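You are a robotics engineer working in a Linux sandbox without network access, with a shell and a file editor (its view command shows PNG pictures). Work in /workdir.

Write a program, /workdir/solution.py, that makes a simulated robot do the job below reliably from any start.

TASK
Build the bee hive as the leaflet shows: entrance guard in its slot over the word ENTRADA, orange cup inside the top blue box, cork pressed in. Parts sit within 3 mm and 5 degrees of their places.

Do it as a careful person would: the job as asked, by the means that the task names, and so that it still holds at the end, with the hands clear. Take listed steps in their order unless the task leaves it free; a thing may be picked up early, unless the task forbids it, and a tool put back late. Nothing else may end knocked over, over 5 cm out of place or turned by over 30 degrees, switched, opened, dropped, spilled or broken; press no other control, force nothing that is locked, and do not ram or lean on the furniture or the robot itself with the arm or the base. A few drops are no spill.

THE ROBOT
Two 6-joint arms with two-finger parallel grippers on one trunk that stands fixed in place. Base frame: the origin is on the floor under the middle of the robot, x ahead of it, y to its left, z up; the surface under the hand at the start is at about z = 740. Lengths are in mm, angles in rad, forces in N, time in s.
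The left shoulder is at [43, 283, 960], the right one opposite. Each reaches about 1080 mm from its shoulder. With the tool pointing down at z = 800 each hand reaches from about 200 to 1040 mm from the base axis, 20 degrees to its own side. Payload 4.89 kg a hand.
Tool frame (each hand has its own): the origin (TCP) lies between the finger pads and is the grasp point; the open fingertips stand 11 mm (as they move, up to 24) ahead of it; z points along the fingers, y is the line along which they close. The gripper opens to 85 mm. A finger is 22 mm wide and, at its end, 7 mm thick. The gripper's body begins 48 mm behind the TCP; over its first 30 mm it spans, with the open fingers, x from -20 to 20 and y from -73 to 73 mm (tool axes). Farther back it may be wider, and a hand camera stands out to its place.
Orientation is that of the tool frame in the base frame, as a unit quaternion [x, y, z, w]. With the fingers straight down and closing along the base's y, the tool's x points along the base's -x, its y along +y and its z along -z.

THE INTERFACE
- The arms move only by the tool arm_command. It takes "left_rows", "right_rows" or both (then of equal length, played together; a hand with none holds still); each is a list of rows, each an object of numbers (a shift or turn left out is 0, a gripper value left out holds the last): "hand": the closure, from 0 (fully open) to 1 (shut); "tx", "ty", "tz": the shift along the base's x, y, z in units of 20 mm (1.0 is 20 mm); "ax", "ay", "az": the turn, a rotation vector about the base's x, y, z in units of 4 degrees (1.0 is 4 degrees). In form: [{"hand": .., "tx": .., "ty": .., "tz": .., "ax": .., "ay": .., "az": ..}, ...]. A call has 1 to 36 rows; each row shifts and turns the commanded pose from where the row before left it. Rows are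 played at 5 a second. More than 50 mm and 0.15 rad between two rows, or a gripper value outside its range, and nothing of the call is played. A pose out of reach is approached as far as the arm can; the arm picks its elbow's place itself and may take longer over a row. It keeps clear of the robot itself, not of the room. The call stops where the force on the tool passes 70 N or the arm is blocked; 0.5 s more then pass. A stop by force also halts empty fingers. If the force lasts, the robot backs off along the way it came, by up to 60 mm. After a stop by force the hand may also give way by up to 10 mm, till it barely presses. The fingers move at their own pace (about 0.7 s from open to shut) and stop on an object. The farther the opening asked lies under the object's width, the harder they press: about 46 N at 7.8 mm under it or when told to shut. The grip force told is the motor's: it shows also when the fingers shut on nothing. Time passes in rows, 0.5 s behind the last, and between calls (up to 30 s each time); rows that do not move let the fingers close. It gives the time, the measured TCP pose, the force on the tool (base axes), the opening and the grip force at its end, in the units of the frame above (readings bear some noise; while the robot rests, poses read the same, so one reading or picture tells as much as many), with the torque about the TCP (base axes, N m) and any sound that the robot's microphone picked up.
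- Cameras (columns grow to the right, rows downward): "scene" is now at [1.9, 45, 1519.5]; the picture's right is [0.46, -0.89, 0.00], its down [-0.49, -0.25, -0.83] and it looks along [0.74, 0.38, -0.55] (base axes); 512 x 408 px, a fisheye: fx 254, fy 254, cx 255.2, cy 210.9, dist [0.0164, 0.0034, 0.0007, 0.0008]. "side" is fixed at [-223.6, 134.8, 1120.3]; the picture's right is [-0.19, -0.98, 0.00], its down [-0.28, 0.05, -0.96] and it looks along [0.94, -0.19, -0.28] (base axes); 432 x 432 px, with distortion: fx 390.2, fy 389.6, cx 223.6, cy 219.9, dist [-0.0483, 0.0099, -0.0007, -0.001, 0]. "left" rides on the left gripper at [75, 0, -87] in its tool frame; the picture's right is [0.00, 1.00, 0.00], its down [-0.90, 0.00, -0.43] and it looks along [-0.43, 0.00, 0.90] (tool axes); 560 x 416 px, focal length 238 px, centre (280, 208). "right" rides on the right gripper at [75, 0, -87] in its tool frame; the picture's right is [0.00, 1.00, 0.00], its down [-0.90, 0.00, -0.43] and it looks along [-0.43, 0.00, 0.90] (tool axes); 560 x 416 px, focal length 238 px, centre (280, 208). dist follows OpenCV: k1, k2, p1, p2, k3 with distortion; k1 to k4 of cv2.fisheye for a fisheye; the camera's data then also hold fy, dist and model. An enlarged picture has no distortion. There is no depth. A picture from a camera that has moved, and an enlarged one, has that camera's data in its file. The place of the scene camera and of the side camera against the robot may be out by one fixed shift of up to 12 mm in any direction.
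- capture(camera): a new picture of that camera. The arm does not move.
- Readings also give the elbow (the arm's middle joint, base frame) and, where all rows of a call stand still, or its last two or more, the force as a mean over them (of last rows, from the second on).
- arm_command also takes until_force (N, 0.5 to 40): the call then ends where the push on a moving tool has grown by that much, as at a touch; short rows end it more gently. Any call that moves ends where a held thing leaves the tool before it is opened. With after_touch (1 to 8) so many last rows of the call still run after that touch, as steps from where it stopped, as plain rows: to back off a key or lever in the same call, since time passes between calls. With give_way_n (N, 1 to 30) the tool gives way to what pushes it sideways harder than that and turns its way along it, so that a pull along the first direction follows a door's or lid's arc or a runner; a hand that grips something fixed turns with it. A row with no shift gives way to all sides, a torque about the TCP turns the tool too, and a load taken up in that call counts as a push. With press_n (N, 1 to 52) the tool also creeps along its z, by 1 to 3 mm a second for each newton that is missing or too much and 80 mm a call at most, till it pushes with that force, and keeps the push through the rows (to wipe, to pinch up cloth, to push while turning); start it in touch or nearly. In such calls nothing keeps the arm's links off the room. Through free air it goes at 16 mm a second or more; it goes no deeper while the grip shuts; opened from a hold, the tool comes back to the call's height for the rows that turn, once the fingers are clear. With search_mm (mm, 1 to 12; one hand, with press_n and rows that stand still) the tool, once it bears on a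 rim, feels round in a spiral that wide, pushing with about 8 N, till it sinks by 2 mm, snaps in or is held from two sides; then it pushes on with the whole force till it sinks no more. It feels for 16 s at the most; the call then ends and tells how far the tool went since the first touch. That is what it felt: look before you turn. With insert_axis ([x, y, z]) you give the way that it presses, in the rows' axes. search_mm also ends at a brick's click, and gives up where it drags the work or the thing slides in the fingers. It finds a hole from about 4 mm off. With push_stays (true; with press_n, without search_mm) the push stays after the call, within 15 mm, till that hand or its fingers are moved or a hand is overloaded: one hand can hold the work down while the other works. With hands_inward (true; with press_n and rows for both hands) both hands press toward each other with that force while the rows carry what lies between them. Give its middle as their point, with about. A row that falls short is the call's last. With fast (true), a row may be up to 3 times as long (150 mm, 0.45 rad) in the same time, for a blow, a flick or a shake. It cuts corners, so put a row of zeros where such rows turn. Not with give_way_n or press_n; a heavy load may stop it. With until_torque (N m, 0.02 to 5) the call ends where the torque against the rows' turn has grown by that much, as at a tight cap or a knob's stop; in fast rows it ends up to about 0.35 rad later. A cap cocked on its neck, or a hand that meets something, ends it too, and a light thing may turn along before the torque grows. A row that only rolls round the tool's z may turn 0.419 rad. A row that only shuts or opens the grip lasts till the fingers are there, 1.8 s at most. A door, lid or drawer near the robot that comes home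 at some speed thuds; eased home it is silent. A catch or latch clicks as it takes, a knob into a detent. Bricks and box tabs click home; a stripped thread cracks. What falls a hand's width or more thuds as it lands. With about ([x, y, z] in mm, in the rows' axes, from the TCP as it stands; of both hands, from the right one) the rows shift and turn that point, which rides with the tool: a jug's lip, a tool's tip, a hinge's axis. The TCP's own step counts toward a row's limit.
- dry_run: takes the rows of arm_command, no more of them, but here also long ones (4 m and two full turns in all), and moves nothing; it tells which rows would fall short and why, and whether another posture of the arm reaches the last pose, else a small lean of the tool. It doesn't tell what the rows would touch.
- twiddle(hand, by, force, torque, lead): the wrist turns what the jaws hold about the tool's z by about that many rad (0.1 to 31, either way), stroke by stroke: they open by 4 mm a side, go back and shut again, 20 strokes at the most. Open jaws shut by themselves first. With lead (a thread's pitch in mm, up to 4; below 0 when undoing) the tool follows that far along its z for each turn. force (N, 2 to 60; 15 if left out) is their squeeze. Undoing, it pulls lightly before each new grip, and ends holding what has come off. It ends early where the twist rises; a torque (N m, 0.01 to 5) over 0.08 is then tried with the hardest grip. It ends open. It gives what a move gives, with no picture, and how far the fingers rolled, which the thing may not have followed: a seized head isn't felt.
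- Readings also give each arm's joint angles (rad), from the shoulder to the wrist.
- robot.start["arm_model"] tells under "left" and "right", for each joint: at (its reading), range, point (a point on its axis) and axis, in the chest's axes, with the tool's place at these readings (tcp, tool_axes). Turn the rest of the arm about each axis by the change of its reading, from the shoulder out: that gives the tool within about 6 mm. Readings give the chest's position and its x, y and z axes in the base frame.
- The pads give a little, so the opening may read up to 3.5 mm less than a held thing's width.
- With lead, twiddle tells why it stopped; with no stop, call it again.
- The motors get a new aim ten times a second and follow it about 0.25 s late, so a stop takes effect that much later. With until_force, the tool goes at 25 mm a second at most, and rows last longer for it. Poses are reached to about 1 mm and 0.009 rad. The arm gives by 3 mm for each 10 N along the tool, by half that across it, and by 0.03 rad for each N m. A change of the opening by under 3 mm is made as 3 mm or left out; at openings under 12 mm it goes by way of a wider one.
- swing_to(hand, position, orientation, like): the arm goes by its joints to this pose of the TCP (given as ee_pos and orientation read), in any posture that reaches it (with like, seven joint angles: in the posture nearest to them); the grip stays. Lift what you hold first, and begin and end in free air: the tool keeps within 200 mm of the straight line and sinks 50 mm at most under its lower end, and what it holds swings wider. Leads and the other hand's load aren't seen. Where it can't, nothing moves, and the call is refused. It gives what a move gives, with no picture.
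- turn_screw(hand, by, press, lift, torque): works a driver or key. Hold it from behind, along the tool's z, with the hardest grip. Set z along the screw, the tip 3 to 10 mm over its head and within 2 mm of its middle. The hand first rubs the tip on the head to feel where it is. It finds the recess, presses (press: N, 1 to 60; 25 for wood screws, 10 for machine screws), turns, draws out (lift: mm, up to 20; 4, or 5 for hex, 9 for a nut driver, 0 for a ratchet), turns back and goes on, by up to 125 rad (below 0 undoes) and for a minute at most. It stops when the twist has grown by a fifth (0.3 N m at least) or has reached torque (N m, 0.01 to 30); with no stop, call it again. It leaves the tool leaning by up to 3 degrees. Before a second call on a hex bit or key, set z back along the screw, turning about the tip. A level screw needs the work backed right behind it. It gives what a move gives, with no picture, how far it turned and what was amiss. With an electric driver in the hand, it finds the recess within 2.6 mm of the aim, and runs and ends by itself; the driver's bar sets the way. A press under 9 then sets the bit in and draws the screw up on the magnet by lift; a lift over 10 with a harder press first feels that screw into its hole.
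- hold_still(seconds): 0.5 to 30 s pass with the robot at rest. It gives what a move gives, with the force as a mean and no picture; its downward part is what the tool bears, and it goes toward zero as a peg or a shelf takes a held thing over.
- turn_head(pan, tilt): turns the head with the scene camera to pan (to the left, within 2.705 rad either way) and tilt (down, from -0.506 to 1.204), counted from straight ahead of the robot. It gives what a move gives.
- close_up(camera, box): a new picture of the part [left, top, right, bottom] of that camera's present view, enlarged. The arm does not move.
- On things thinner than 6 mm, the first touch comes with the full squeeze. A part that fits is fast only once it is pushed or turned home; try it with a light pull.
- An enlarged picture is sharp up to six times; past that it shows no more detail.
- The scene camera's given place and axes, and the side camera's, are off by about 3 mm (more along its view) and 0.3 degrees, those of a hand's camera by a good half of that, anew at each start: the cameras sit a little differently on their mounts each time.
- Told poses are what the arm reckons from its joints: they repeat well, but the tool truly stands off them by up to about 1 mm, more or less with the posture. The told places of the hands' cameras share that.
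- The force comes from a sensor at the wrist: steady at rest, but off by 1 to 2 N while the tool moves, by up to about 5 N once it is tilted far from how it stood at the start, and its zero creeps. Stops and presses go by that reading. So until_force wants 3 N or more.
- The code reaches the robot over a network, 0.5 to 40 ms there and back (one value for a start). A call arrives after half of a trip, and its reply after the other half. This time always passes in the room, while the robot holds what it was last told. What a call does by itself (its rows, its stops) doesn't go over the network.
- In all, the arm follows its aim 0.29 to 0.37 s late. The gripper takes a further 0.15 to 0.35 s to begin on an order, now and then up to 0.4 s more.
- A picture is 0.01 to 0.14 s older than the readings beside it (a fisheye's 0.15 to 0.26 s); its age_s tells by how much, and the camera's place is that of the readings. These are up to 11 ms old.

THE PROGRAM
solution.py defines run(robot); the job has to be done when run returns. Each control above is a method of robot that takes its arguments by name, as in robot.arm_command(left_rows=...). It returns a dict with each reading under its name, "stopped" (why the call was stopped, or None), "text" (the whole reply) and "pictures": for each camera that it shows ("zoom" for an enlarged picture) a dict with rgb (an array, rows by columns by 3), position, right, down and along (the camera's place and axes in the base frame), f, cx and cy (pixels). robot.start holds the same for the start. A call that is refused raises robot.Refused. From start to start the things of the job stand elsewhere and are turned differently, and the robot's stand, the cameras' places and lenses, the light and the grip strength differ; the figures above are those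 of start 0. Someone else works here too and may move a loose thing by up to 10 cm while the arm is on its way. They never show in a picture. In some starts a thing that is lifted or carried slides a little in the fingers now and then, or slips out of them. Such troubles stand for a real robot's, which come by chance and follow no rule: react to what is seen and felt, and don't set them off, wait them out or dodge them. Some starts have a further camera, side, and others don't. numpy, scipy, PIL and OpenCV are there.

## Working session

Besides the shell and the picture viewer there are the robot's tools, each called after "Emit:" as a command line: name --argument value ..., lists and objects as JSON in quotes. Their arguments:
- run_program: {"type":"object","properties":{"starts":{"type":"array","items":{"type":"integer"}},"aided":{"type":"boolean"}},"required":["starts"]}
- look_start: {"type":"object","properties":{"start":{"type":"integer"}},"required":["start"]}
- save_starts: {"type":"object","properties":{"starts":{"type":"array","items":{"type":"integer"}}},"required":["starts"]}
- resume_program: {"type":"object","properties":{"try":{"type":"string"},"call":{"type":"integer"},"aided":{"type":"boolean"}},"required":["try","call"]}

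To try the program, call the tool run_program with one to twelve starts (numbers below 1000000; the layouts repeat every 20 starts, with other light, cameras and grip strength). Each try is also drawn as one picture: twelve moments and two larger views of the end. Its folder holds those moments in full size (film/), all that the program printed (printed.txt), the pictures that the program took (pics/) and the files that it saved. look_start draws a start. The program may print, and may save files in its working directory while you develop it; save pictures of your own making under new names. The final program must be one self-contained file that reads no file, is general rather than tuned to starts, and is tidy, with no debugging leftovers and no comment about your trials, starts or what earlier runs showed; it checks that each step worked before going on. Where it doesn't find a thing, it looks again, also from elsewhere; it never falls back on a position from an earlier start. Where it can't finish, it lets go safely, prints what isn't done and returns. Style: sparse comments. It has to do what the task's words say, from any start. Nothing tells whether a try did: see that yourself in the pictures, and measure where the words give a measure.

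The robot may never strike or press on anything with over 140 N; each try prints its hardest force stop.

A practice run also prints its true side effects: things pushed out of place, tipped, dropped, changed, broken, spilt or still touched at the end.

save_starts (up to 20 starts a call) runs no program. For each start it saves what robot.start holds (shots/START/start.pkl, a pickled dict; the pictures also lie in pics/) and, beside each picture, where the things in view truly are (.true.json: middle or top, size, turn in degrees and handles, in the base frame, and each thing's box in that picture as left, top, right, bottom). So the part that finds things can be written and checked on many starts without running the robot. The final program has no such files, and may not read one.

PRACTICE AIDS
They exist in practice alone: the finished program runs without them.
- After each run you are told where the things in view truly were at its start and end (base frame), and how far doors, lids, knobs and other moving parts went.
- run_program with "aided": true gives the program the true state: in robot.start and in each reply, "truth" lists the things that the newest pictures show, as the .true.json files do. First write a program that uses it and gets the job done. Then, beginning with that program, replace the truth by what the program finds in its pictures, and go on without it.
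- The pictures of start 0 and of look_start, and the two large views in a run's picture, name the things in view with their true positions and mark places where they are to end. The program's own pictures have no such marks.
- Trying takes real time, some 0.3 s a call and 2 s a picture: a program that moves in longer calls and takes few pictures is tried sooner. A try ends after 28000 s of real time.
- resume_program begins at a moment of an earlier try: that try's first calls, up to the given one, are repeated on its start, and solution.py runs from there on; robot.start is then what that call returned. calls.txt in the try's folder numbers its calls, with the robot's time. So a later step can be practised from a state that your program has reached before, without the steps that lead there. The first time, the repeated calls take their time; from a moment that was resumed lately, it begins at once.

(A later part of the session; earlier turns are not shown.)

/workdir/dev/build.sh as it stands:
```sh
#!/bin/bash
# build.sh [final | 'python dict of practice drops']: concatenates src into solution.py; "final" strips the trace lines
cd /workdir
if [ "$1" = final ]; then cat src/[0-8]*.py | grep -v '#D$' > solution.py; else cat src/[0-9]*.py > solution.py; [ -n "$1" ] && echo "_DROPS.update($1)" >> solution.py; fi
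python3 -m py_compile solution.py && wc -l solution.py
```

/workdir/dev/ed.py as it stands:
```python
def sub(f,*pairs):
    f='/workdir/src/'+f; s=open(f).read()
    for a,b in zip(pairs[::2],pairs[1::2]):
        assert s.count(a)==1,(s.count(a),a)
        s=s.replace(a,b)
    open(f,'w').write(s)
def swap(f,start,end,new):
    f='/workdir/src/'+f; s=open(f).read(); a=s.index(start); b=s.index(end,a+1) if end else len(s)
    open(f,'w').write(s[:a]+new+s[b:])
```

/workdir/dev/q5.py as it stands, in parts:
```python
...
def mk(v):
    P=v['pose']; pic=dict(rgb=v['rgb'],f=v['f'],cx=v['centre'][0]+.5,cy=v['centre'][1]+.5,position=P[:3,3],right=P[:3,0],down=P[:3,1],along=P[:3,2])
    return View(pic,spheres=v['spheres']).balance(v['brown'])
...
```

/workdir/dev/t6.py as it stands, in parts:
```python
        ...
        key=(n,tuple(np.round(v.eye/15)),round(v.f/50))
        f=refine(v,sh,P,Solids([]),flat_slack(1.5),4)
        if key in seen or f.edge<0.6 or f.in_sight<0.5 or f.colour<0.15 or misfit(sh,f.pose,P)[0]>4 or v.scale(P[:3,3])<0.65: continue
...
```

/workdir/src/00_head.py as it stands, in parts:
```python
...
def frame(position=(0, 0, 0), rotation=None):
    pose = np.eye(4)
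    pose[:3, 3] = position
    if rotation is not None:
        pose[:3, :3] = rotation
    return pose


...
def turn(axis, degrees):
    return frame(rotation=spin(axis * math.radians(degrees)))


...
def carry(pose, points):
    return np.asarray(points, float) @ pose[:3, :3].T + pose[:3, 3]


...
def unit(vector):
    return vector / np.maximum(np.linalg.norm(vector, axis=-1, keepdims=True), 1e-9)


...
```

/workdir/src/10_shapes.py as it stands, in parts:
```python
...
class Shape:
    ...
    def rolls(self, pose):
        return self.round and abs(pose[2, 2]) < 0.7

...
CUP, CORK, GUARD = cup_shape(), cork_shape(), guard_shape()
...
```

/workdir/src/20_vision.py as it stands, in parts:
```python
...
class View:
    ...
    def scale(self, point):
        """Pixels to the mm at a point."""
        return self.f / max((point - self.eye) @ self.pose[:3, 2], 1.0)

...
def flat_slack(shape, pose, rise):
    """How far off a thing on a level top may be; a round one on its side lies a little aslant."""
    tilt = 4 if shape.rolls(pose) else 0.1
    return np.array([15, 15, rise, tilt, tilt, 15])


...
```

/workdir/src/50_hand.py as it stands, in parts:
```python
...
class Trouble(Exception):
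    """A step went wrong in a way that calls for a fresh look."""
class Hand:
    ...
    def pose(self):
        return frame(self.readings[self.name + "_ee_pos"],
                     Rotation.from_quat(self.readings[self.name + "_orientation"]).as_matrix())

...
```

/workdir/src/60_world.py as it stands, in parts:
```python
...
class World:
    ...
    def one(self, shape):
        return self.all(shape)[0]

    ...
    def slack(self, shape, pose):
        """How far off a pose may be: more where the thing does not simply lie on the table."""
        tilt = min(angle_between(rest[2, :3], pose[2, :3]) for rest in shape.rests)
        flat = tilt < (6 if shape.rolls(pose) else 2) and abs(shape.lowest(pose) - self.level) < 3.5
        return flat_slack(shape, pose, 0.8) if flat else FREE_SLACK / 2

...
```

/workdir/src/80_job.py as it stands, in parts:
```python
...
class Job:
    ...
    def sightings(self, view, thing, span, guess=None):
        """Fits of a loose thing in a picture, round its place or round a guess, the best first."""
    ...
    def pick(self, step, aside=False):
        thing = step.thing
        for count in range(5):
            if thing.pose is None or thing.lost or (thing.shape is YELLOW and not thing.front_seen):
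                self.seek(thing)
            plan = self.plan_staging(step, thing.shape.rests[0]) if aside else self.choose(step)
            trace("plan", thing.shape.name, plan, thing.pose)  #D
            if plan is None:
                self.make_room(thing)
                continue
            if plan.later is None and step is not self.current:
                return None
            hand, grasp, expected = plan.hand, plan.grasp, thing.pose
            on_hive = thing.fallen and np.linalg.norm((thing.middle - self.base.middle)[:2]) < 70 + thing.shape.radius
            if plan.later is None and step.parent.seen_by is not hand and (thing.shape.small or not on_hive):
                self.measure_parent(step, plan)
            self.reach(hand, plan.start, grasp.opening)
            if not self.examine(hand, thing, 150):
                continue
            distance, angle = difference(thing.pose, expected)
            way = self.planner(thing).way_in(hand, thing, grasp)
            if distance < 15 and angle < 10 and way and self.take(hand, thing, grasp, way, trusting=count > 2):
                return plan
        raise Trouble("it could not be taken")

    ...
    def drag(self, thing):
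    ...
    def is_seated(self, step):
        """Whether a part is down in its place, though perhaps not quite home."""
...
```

View /workdir/view/a.png

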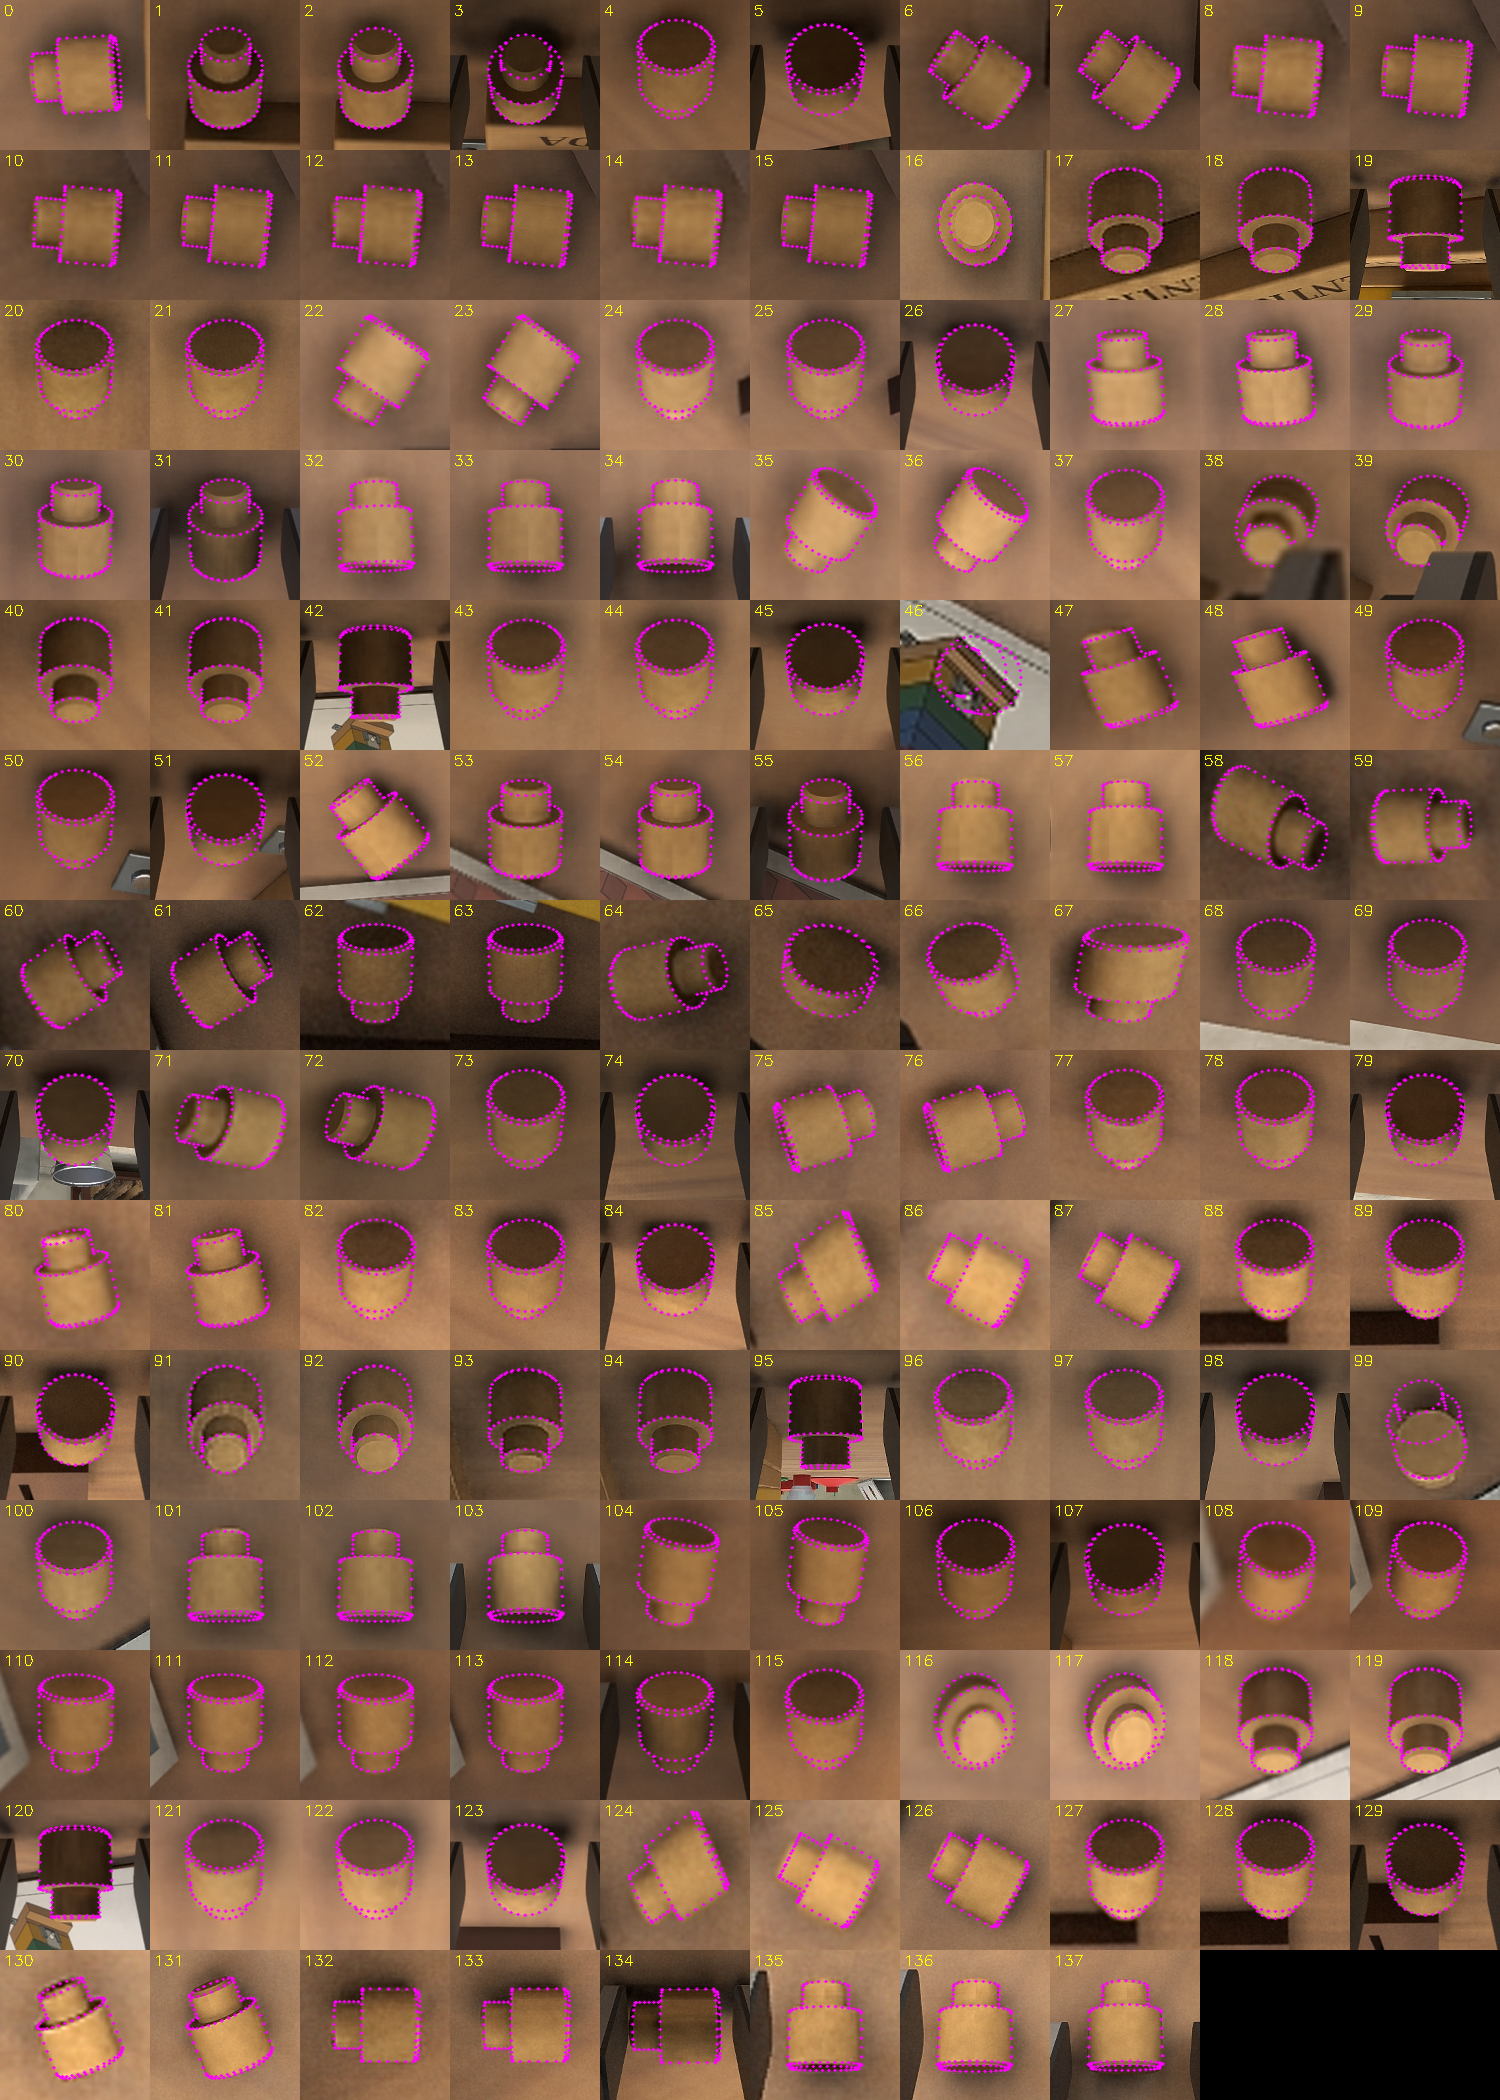

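```bash
cd /workdir && cat > /tmp/e5.py <<'EOF'
exec(open('/workdir/dev/ed.py').read())
sub('20_vision.py','''a round one on its side lies a little aslant."""
    tilt = 4 if shape.rolls(pose) else 0.1''','''the cup on its side lies a little aslant."""
    tilt = 4 if shape is CUP and shape.rolls(pose) else 0.1''')
sub('60_world.py','(6 if shape.rolls(pose) else 2)','(6 if shape is CUP and shape.rolls(pose) else 2)')
sub('80_job.py','''        raise Trouble("it could not be taken")''','''        if thing.shape.small and not thing.lost and not self.is_seated(step):
            self.drag(thing)
        raise Trouble("it could not be taken")''')
EOF
python3 /tmp/e5.py; sed -i 's/flat_slack(1.5)/flat_slack(sh,P,1.5)/' dev/t6.py; cat > dev/q6.py <<'EOF'
exec(open('/workdir/dev/q5.py').read().split("if __name__")[0])
job=Job.__new__(Job); F=frame(CUP.middle)@turn(X,180)@frame(-CUP.middle); n=0; bad=0
for run,k,a,b,v,p in D:
    w=mk(v)
    if b!='cup' or a!='spot' or w.scale(p[:3,3])<2.5: continue
    out=[]
    for start in (p,p@F):
        job.world=World(); t=job.world.one(CUP); t.pose=start; t.lost=False
        g=job.sightings(w,t,0,start)[0]; out.append(f"{'same' if g.pose[:3,2]@p[:3,2]>0 else 'FLIP'} m{g.merit:.0f} {g.sure}")
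    print(run,k,f'face {unit(w.eye-carry(p,CUP.middle))@p[:3,2]:+.2f}',out)
EOF
export OMP_NUM_THREADS=1 OPENBLAS_NUM_THREADS=1; python3 dev/q6.py & python3 dev/t6.py 026 cup,cork,guard; wait
```

```text
021_start65 127 face +0.07 ['same m26 True', 'same m23 True']
021_start65 130 face -0.85 ['same m24 True', 'same m21 True']
021_start65 132 face +0.45 ['same m43 True', 'same m35 True']
021_start65 137 face +0.85 ['same m49 True', 'same m43 True']
022_start67 169 face -0.08 ['FLIP m18 True', 'FLIP m22 True']
022_start67 174 face -0.26 ['same m21 True', 'same m17 True']
022_start67 180 face +0.85 ['same m45 True', 'same m38 True']
022_start68 144 face -0.14 ['same m19 True', 'FLIP m18 True']
022_start68 149 face -0.41 ['same m24 True', 'same m20 True']
022_start72 157 face -0.19 ['same m21 True', 'same m17 True']
022_start72 162 face +0.86 ['same m42 True', 'same m38 True']
022_start79 254 face -0.25 ['same m22 True', 'same m17 True']
022_start79 258 face +0.15 ['same m27 True', 'same m23 True']
023_start73 96 face +0.85 ['same m38 True', 'same m33 True']
027_start1008 63 face -0.52 ['same m21 True', 'same m17 True']
027_start1008 65 face -0.45 ['FLIP m32 True', 'FLIP m40 True']
027_start1008 67 face -0.74 ['same m22 True', 'same m18 True']
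027_start1008 69 face -0.45 ['FLIP m30 True', 'FLIP m38 True']
027_start1008 71 face -0.74 ['same m22 True', 'same m17 True']
027_start1008 73 face -0.44 ['FLIP m32 True', 'FLIP m38 True']
027_start1008 75 face -0.74 ['same m23 True', 'same m17 True']
027_start1008 77 face -0.45 ['FLIP m32 True', 'FLIP m40 True']
('guard', False) 21 ok 20.0 near 21.0 edge [0.79 0.82 0.9 ] t 1.4
('guard', True) 14 ok 14.0 near 14.0 edge [0.82 0.89 0.93] t 0.5
('cup', False) 22 ok 21.0 near 22.0 edge [0.87 0.9  0.95] t 0.2
('cup', True) 14 ok 14.0 near 14.0 edge [0.96 0.97 0.99] t 0.1
('cork', False) 24 ok 23.0 near 24.0 edge [0.61 0.76 0.87] t 0.2
('cork', True) 13 ok 13.0 near 13.0 edge [0.71 0.82 0.9 ] t 0.1
```

```bash
cd /workdir && rm -rf backup/src_027 && cp -r src backup/src_027 && dev/build.sh '{"scatter": {"cup": 1}, "behind": 1, "random": (0.35, 0.6)}'
```

```text
2382 solution.py
```

Emit:
run_program --starts '[1008,1002,1009,1014,1016,1017]' --aided true

```text
start 1008: the program ran to its end; ended at 942 s after 489 calls; force stops 0; side effects: none; picture: runs/028_start1008/film.png
truly, at the start (base frame, mm): entrance guard middle [997.0, 204.0, 753.0], turned -139.0 degrees; brood box middle [837.0, 168.0, 766.0], turned -95.0 degrees; upper brood box middle [817.0, -143.0, 766.0], turned -53.0 degrees; honey super middle [587.0, 131.0, 761.0], turned 6.0 degrees; honey super middle [640.0, -143.0, 761.0], turned -91.0 degrees; feeder cup middle [705.0, 395.0, 753.0], turned 8.0 degrees; hive lid middle [721.0, -340.0, 760.0], turned -44.0 degrees; vent cork middle [614.0, 258.0, 754.0], turned 141.0 degrees; feeder bottle middle [780.0, -595.0, 822.0], turned -180.0 degrees; parts block middle [785.0, 305.0, 748.0], turned -90.0 degrees;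 perch ring middle [655.0, -730.0, 747.0], turned -90.0 degrees
truly, at the end (base frame, mm): entrance guard middle [662.0, 9.0, 799.0], turned -91.0 degrees; brood box middle [731.0, 9.0, 791.0], turned -90.0 degrees; upper brood box middle [735.0, 10.0, 836.0], turned -90.0 degrees; honey super middle [735.0, 10.0, 911.0], turned -90.0 degrees; honey super middle [735.0, 10.0, 876.0], turned -90.0 degrees; feeder cup middle [735.0, 11.0, 908.0], turned 48.0 degrees; hive lid middle [735.0, 10.0, 945.0], turned -90.0 degrees; vent cork middle [735.0, 10.0, 951.0], turned 71.0 degrees
yellow box: let go on purpose
yellow box: in its place
guard: in its place
green box: let go on purpose
green box: in its place
blue box: let go on purpose
blue box: in its place
blue box: in its place
cup: let go on purpose
cup: in its place
lid: let go on purpose
lid: in its place
cork: stopped on the way
cork: stopped on the way
cork: stopped on the way
cork: in its place

start 1002: the program ran to its end; ended at 664 s after 339 calls; force stops 0; side effects: none; picture: runs/028_start1002/film.png
truly, at the start (base frame, mm): entrance guard middle [913.0, 57.0, 753.0], turned -162.0 degrees; brood box middle [856.0, 176.0, 766.0], turned -100.0 degrees; upper brood box middle [865.0, -143.0, 766.0], turned -70.0 degrees; honey super middle [671.0, 195.0, 761.0], turned -89.0 degrees; honey super middle [671.0, -145.0, 761.0], turned -99.0 degrees; feeder cup middle [622.0, 6.0, 753.0], turned -115.0 degrees; hive lid middle [738.0, -336.0, 760.0], turned 52.0 degrees; vent cork middle [633.0, 59.0, 754.0], turned 100.0 degrees; parts block middle [835.0, 305.0, 748.0], turned -90.0 degrees
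truly, at the end (base frame, mm): entrance guard middle [712.0, 11.0, 799.0], turned -90.0 degrees; brood box middle [781.0, 10.0, 791.0], turned -90.0 degrees; upper brood box middle [785.0, 10.0, 836.0], turned -90.0 degrees; honey super middle [785.0, 10.0, 876.0], turned -90.0 degrees; honey super middle [786.0, 10.0, 911.0], turned -90.0 degrees; feeder cup middle [786.0, 11.0, 908.0], turned 1.0 degrees; hive lid middle [786.0, 11.0, 945.0], turned 90.0 degrees; vent cork middle [786.0, 11.0, 951.0], turned 85.0 degrees
yellow box: in its place
guard: in its place
green box: in its place
blue box: in its place
blue box: in its place
cup: let go on purpose
cup: let go on purpose
cup: in its place
lid: in its place
cork: in its place

start 1009: the program ran to its end; ended at 836 s after 467 calls; force stops 0; side effects: none; picture: runs/028_start1009/film.png
truly, at the start (base frame, mm): entrance guard middle [721.0, 325.0, 753.0], turned 34.0 degrees; brood box middle [774.0, 117.0, 766.0], turned -96.0 degrees; upper brood box middle [771.0, -212.0, 766.0], turned -91.0 degrees; honey super middle [585.0, 113.0, 761.0], turned -5.0 degrees; honey super middle [622.0, -201.0, 761.0], turned 85.0 degrees; feeder cup middle [647.0, 244.0, 753.0], turned 13.0 degrees; hive lid middle [705.0, -389.0, 760.0], turned -141.0 degrees; vent cork middle [777.0, 350.0, 754.0], turned -102.0 degrees; parts block middle [785.0, 255.0, 748.0], turned -90.0 degrees; feeder bottle middle [780.0, -645.0, 822.0], turned -180.0 degrees
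truly, at the end (base frame, mm): entrance guard middle [662.0, -40.0, 799.0], turned -90.0 degrees; brood box middle [731.0, -40.0, 791.0], turned -90.0 degrees; upper brood box middle [736.0, -40.0, 836.0], turned -90.0 degrees; honey super middle [735.0, -39.0, 911.0], turned 90.0 degrees; honey super middle [735.0, -40.0, 876.0], turned 90.0 degrees; feeder cup middle [734.0, -40.0, 908.0], turned 4.0 degrees; hive lid middle [735.0, -39.0, 945.0], turned -90.0 degrees; vent cork middle [735.0, -39.0, 951.0], turned 100.0 degrees
yellow box: in its place
guard: in its place
green box: let go on purpose
green box: it does not go in
green box: in its place
blue box: let go on purpose
blue box: in its place
blue box: in its place
cup: let go on purpose
cup: let go on purpose
cup: in its place
lid: in its place
cork: let go on purpose
cork: in its place

start 1014: the program ran to its end; ended at 856 s after 315 calls; force stops 0; side effects: none; picture: runs/028_start1014/film.png
truly, at the start (base frame, mm): entrance guard middle [910.0, -23.0, 753.0], turned -100.0 degrees; brood box middle [844.0, 110.0, 766.0], turned -151.0 degrees; upper brood box middle [889.0, -206.0, 766.0], turned -93.0 degrees; honey super middle [677.0, 172.0, 761.0], turned -90.0 degrees; honey super middle [675.0, -227.0, 761.0], turned -92.0 degrees; feeder cup middle [708.0, 346.0, 753.0], turned 114.0 degrees; hive lid middle [797.0, -427.0, 760.0], turned -134.0 degrees; vent cork middle [944.0, 275.0, 754.0], turned -60.0 degrees; parts block middle [835.0, 255.0, 748.0], turned -90.0 degrees; feeder bottle middle [830.0, -645.0, 822.0], turned -180.0 degrees
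truly, at the end (base frame, mm): 
yellow box: in its place
guard: let go on purpose
guard: in its place
green box: in its place
blue box: in its place
blue box: in its place
cup: in its place
lid: let go on purpose
lid: no way to take it
lid: no way to take it
lid: no way to take it
lid: no way to take it
lid: no way to take it
lid: no way to take it
lid: no way to take it
lid: no way to take it
lid: no way to take it
lid: no way to take it
lid: no way to take it
lid: no way to take it
lid: no way to take it
lid: no way to take it
lid: no way to take it
Stopped: the lid could not be put in its place
Not done: lid, cork

start 1016: the program ran to its end; ended at 544 s after 278 calls; force stops 0; side effects: none; picture: runs/028_start1016/film.png
truly, at the start (base frame, mm): entrance guard middle [943.0, 161.0, 753.0], turned 72.0 degrees; brood box middle [814.0, 59.0, 766.0], turned -76.0 degrees; upper brood box middle [804.0, -265.0, 766.0], turned -91.0 degrees; honey super middle [628.0, 82.0, 761.0], turned -132.0 degrees; honey super middle [653.0, -264.0, 761.0], turned -101.0 degrees; feeder cup middle [808.0, 285.0, 753.0], turned -73.0 degrees; hive lid middle [924.0, -434.0, 760.0], turned 91.0 degrees; vent cork middle [558.0, -49.0, 754.0], turned 124.0 degrees; parts block middle [785.0, 205.0, 748.0], turned -90.0 degrees; feeder bottle middle [780.0, -695.0, 822.0], turned -180.0 degrees
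truly, at the end (base frame, mm): entrance guard middle [663.0, -90.0, 799.0], turned -90.0 degrees; brood box middle [732.0, -90.0, 791.0], turned -90.0 degrees; upper brood box middle [735.0, -90.0, 836.0], turned -90.0 degrees; honey super middle [735.0, -90.0, 876.0], turned -90.0 degrees; honey super middle [736.0, -90.0, 911.0], turned -90.0 degrees; feeder cup middle [735.0, -89.0, 908.0], turned -118.0 degrees; hive lid middle [736.0, -90.0, 945.0], turned 90.0 degrees; vent cork middle [736.0, -90.0, 951.0], turned 126.0 degrees
yellow box: in its place
guard: in its place
green box: in its place
blue box: in its place
blue box: in its place
cup: in its place
lid: let go on purpose
lid: in its place
cork: in its place

start 1017: the program ran to its end; ended at 668 s after 347 calls; force stops 0; side effects: none; picture: runs/028_start1017/film.png
truly, at the start (base frame, mm): entrance guard middle [755.0, 385.0, 753.0], turned 81.0 degrees; brood box middle [877.0, 175.0, 766.0], turned -82.0 degrees; upper brood box middle [858.0, -170.0, 766.0], turned -15.0 degrees; honey super middle [679.0, 180.0, 761.0], turned 51.0 degrees; honey super middle [686.0, -220.0, 761.0], turned -17.0 degrees; feeder cup middle [693.0, 363.0, 753.0], turned 24.0 degrees; hive lid middle [886.0, -407.0, 760.0], turned -128.0 degrees; vent cork middle [959.0, 338.0, 754.0], turned 32.0 degrees; feeder bottle middle [830.0, -595.0, 822.0], turned 180.0 degrees
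truly, at the end (base frame, mm): entrance guard middle [712.0, 10.0, 799.0], turned -90.0 degrees; brood box middle [781.0, 10.0, 791.0], turned -90.0 degrees; upper brood box middle [786.0, 10.0, 836.0], turned 90.0 degrees; honey super middle [785.0, 10.0, 876.0], turned 90.0 degrees; honey super middle [785.0, 9.0, 911.0], turned -90.0 degrees; feeder cup middle [785.0, 9.0, 908.0], turned 4.0 degrees; hive lid middle [786.0, 9.0, 945.0], turned -90.0 degrees; vent cork middle [786.0, 9.0, 951.0], turned 140.0 degrees
yellow box: in its place
guard: let go on purpose
guard: in its place
green box: in its place
blue box: let go on purpose
blue box: in its place
blue box: in its place
cup: let go on purpose
cup: in its place
lid: let go on purpose
lid: in its place
cork: let go on purpose
cork: in its place
```

```bash
cd /workdir; ls runs | tail -12; grep -n -E "TROUBLE|STOP|DROP|no way" runs/028_start1014/trace.txt | head -20; echo; grep -n -E "TROUBLE|STOP|DROP" runs/028_start1008/trace.txt | head -30; echo; grep -n -E "TROUBLE|STOP|DROP" runs/028_start1009/trace.txt | head -30; wc -l src/*
```

```text
027_start1001
027_start1005
027_start1008
027_start1012
027_start1013
027_start1018
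028_start1002
028_start1008
028_start1009
028_start1014
028_start1016
028_start1017
64:c92 49s DROP guard 1.37 [757.14, -73.46, 870.33]
65:c92 49s TROUBLE guard let go on purpose
165:c280 139s DROP lid 1.21 [784.25, -150.67, 974.06]
166:c280 139s TROUBLE lid let go on purpose
170:c286 174s TROUBLE lid no way to take it
173:c288 191s TROUBLE lid no way to take it
176:c290 205s TROUBLE lid no way to take it
179:c292 205s TROUBLE lid no way to take it
182:c294 206s TROUBLE lid no way to take it
185:c296 217s TROUBLE lid no way to take it
188:c298 234s TROUBLE lid no way to take it
191:c300 245s TROUBLE lid no way to take it
194:c302 256s TROUBLE lid no way to take it
197:c304 270s TROUBLE lid no way to take it
200:c306 284s TROUBLE lid no way to take it
203:c308 295s TROUBLE lid no way to take it
206:c310 306s TROUBLE lid no way to take it
209:c312 320s TROUBLE lid no way to take it
212:c314 331s TROUBLE lid no way to take it

43:c48 41s DROP yellow box -0.87 [810.21, 111.15, 842.04]
44:c48 41s TROUBLE yellow box let go on purpose
84:c125 63s DROP green box -0.22 [817.64, -144.0, 828.14]
85:c125 63s TROUBLE green box let go on purpose
105:c162 68s DROP blue box -0.69 [702.21, -141.43, 834.81]
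106:c162 68s TROUBLE blue box let go on purpose
140:c227 76s DROP cup [836.11, 59.92, 843.97]
141:c227 76s TROUBLE cup let go on purpose
174:c292 86s DROP lid -0.63 [735.1, -224.01, 833.17]
175:c292 86s TROUBLE lid let go on purpose
198:c343 94s STOP left stopped in row 7 (left hand): the held thing left the tool; the commanded pose is now the measured one [0.1, 1.4, -0.2] [703.5, 193.5, 852.2] 616.90
199:c343 94s TROUBLE cork stopped on the way
218:c380 133s STOP left stopped in row 6 (left hand): the held thing left the tool; the commanded pose is now the measured one [0.7, 0.6, 0.0] [655.9, 237.7, 877.1] 711.00
219:c380 133s TROUBLE cork stopped on the way
248:c439 178s STOP left stopped in row 6 (left hand): the held thing left the tool; the commanded pose is now the measured one [1.1, 0.4, -0.6] [734.5, 156.6, 1011.9] 843.30
249:c439 178s TROUBLE cork stopped on the way

73:c93 42s DROP green box 1.15 [744.42, -66.84, 882.44]
74:c93 42s TROUBLE green box let go on purpose
103:c159 62s TROUBLE green box it does not go in
149:c255 68s DROP blue box -0.50 [644.21, -231.55, 837.12]
150:c255 68s TROUBLE blue box let go on purpose
181:c316 76s DROP cup [844.34, 12.87, 846.49]
182:c316 76s TROUBLE cup let go on purpose
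199:c356 89s DROP cup -0.27 [628.57, 239.05, 829.27]
200:c356 89s TROUBLE cup let go on purpose
236:c422 101s DROP cork -0.97 [736.58, 111.39, 826.13]
237:c422 101s TROUBLE cork let go on purpose
    81 src/00_head.py
   364 src/10_shapes.py
   397 src/20_vision.py
    89 src/40_arm.py
    87 src/50_hand.py
   103 src/60_world.py
   387 src/70_plan.py
   730 src/80_job.py
   143 src/90_debug.py
  2381 total
```

View /workdir/runs/028_start1014/film.png

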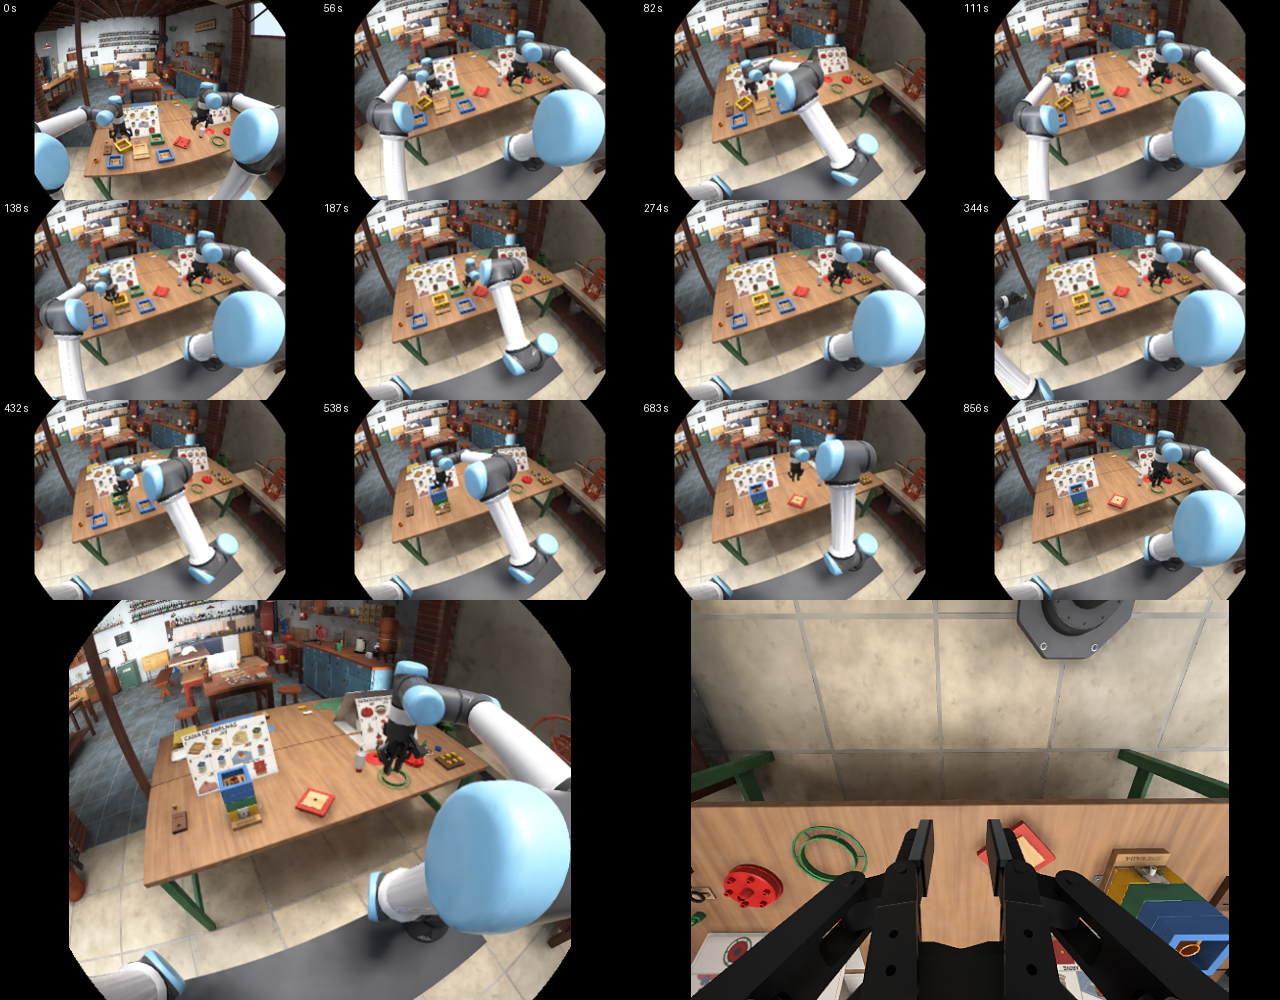

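```bash
cd /workdir; sed -n 150,240p runs/028_start1014/trace.txt | cut -c1-220; cat runs/028_start1014/printed.txt | tail -20
```

```text
c253 134s #93 held cup [[708.6, 344.9, 760.3] yaw 0.3 tilt 0.7 e0.88 c0.92 s0.99 m32] d[-0.4, -0.1, 0.3] w[0.1, -0.6, 0.0]
c258 136s #94 held cup [[785.0, -40.9, 908.8] yaw -44.9 tilt 0.1 e0.91 c0.77 s0.99 m35] d[0.0, -0.0, 0.0] w[0.1, 0.2, 0.0]
c258 136s #95 fixed blue box [[785.2, -41.4, 890.2] yaw 89.7 tilt 0.2 e0.92 c0.98 s0.53 m43] d[0.4, -0.2, 0.1] w[-0.1, -0.0, -0.2]
c260 136s lower [0.59, 0.11, -0.35] [0.0, 0.4, 1.5] [-0.06, -0.05, 0.03]
c260 136s centre [0.18, 0.63, -0.0] [0.57, 0.8, -1.0] [0.0, 0.4, 1.5]
c261 136s centre [0.28, 0.63, -0.0] [0.57, 0.8, -1.0] [-0.1, -0.2, 1.1]
c262 136s centre [0.08, -0.17, -0.0] [0.57, 0.8, -1.0] [-0.7, -0.3, 1.4]
c265 136s #96 fixed blue box [[785.5, -41.0, 890.3] yaw 89.7 tilt 0.2 e0.92 c0.98 s0.69 m55] d[0.3, 0.4, 0.1] w[-0.0, -0.0, -0.0]
c265 136s #97 check cup [[785.8, -40.2, 895.4] yaw -45.3 tilt 0.5 e0.97 c0.87 s0.85 m39] d[-0.8, 0.3, 0.0] w[-0.2, -0.4, 45.0]
c265 136s plan lid [right cost 0.1 later None drop 0.0 place lean 0 cam 180 at [785.0, -41.0, 925.0]] from [801.0, -434.0, 740.0] lean 0
c268 136s #98 fixed blue box [[784.9, -41.0, 889.2] yaw 89.7 tilt 0.2 e0.97 c0.99 s0.92 m84] d[-0.6, -0.0, -1.1] w[-0.0, 0.0, 0.1]
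c272 137s #99 spot lid [[796.6, -427.6, 739.4] yaw 46.1 tilt 0.0 e0.94 c0.97 s0.97 m57] d[-4.7, 6.1, -0.6] w[-0.0, 0.0, -0.3]
c275 137s #100 between lid [[796.3, -427.5, 739.2] yaw 46.1 tilt 0.0 e0.90 c0.95 s0.85 m46] d[-0.3, 0.1, -0.1] w[-0.0, -0.0, -0.0]
c276 137s grip 16.00 44.10 [0.4, 0.1, 1.0]
c278 137s #101 held lid [[796.5, -427.8, 758.3] yaw 46.1 tilt 0.2 e0.88 c0.94 s0.86 m43] d[-0.4, -0.9, -0.1] w[-0.2, -0.6, 0.0]
c280 139s DROP lid 1.21 [784.25, -150.67, 974.06]
c280 139s TROUBLE lid let go on purpose
c284 149s #102 spot lid [[783.3, -153.4, 918.6] yaw 89.9 tilt 2.7 e0.49 c0.00 s1.00 m-100] d[-0.6, -2.0, -5.3] w[-2.4, 1.6, 0.3]
c286 174s #103 spot lid [[685.5, -340.6, 778.5] yaw -47.9 tilt 178.8 e0.98 c0.98 s0.97 m23] d[-98.5, -190.3, -185.3] w[167.2, 63.6, 0.9]
c286 174s plan lid None from [685.0, -341.0, 778.0]
c286 174s TROUBLE lid no way to take it
c288 191s #104 spot lid [[684.8, -340.6, 780.1] yaw -48.1 tilt 178.9 e0.83 c0.99 s1.00 m18] d[-0.5, 0.5, 1.7] w[1.0, -0.4, -0.2]
c288 191s plan lid None from [685.0, -341.0, 780.0]
c288 191s TROUBLE lid no way to take it
c290 205s #105 spot lid [[685.0, -340.8, 780.5] yaw -48.2 tilt 179.1 e0.84 c0.99 s1.00 m19] d[0.1, -0.2, 0.4] w[-0.0, 0.2, -0.1]
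c290 205s plan lid None from [685.0, -341.0, 781.0]
c290 205s TROUBLE lid no way to take it
c292 205s #106 spot lid [[684.9, -340.6, 780.6] yaw -48.2 tilt 178.9 e0.85 c1.00 s1.00 m20] d[-0.0, 0.2, -0.0] w[-0.1, -0.3, -0.0]
c292 205s plan lid None from [685.0, -341.0, 781.0]
c292 205s TROUBLE lid no way to take it
c294 206s #107 spot lid [[684.9, -340.7, 780.6] yaw -48.2 tilt 179.1 e0.86 c0.99 s1.00 m20] d[-0.0, 0.0, 0.0] w[0.2, 0.2, 0.0]
c294 206s plan lid None from [685.0, -341.0, 781.0]
c294 206s TROUBLE lid no way to take it
c296 217s #108 spot lid [[685.0, -340.6, 780.6] yaw -48.1 tilt 179.4 e0.82 c0.99 s1.00 m18] d[-0.1, 0.1, 0.0] w[-0.0, 0.3, 0.0]
c296 217s plan lid None from [685.0, -341.0, 781.0]
c296 217s TROUBLE lid no way to take it
c298 234s #109 spot lid [[684.8, -340.7, 780.6] yaw -48.2 tilt 179.3 e0.84 c0.99 s1.00 m19] d[-0.1, -0.2, -0.1] w[0.0, -0.2, -0.1]
c298 234s plan lid None from [685.0, -341.0, 781.0]
c298 234s TROUBLE lid no way to take it
c300 245s #110 spot lid [[685.2, -340.8, 780.5] yaw -48.1 tilt 179.3 e0.83 c0.99 s1.00 m18] d[0.4, -0.1, -0.0] w[0.2, 0.2, 0.1]
c300 245s plan lid None from [685.0, -341.0, 781.0]
c300 245s TROUBLE lid no way to take it
c302 256s #111 spot lid [[685.2, -340.8, 780.7] yaw -48.1 tilt 179.4 e0.83 c0.99 s1.00 m18] d[-0.0, -0.0, 0.2] w[-0.1, 0.1, -0.0]
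c302 256s plan lid None from [685.0, -341.0, 781.0]
c302 256s TROUBLE lid no way to take it
c304 270s #112 spot lid [[684.9, -340.8, 780.4] yaw -48.1 tilt 178.9 e0.79 c1.00 s1.00 m16] d[-0.1, 0.0, -0.3] w[0.1, -0.6, 0.1]
c304 270s plan lid None from [685.0, -341.0, 780.0]
c304 270s TROUBLE lid no way to take it
c306 284s #113 spot lid [[685.2, -340.7, 780.7] yaw -48.1 tilt 179.1 e0.84 c0.99 s1.00 m19] d[0.1, 0.2, 0.3] w[0.3, 0.5, -0.0]
c306 284s plan lid None from [685.0, -341.0, 781.0]
c306 284s TROUBLE lid no way to take it
c308 295s #114 spot lid [[685.0, -340.8, 780.3] yaw -48.2 tilt 179.1 e0.81 c0.99 s1.00 m17] d[-0.2, -0.1, -0.4] w[-0.2, -0.2, -0.0]
c308 295s plan lid None from [685.0, -341.0, 780.0]
c308 295s TROUBLE lid no way to take it
c310 306s #115 spot lid [[684.8, -340.5, 780.5] yaw -48.1 tilt 178.7 e0.77 c0.99 s1.00 m15] d[0.1, 0.2, 0.2] w[-0.1, -0.6, 0.0]
c310 306s plan lid None from [685.0, -341.0, 780.0]
c310 306s TROUBLE lid no way to take it
c312 320s #116 spot lid [[685.2, -340.8, 780.7] yaw -48.1 tilt 178.9 e0.83 c1.00 s1.00 m19] d[0.1, -0.1, 0.2] w[0.5, 1.2, 0.0]
c312 320s plan lid None from [685.0, -341.0, 781.0]
c312 320s TROUBLE lid no way to take it
c314 331s #117 spot lid [[685.3, -340.9, 780.9] yaw -48.1 tilt 178.9 e0.85 c0.99 s1.00 m19] d[0.0, -0.0, 0.1] w[0.0, -0.0, -0.0]
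c314 331s plan lid None from [685.0, -341.0, 781.0]
c314 331s TROUBLE lid no way to take it
c315 331s peak MB 258
blue box: in its place
cup: in its place
lid: let go on purpose
lid: no way to take it
lid: no way to take it
lid: no way to take it
lid: no way to take it
lid: no way to take it
lid: no way to take it
lid: no way to take it
lid: no way to take it
lid: no way to take it
lid: no way to take it
lid: no way to take it
lid: no way to take it
lid: no way to take it
lid: no way to take it
lid: no way to take it
Stopped: the lid could not be put in its place
Not done: lid, cork
```

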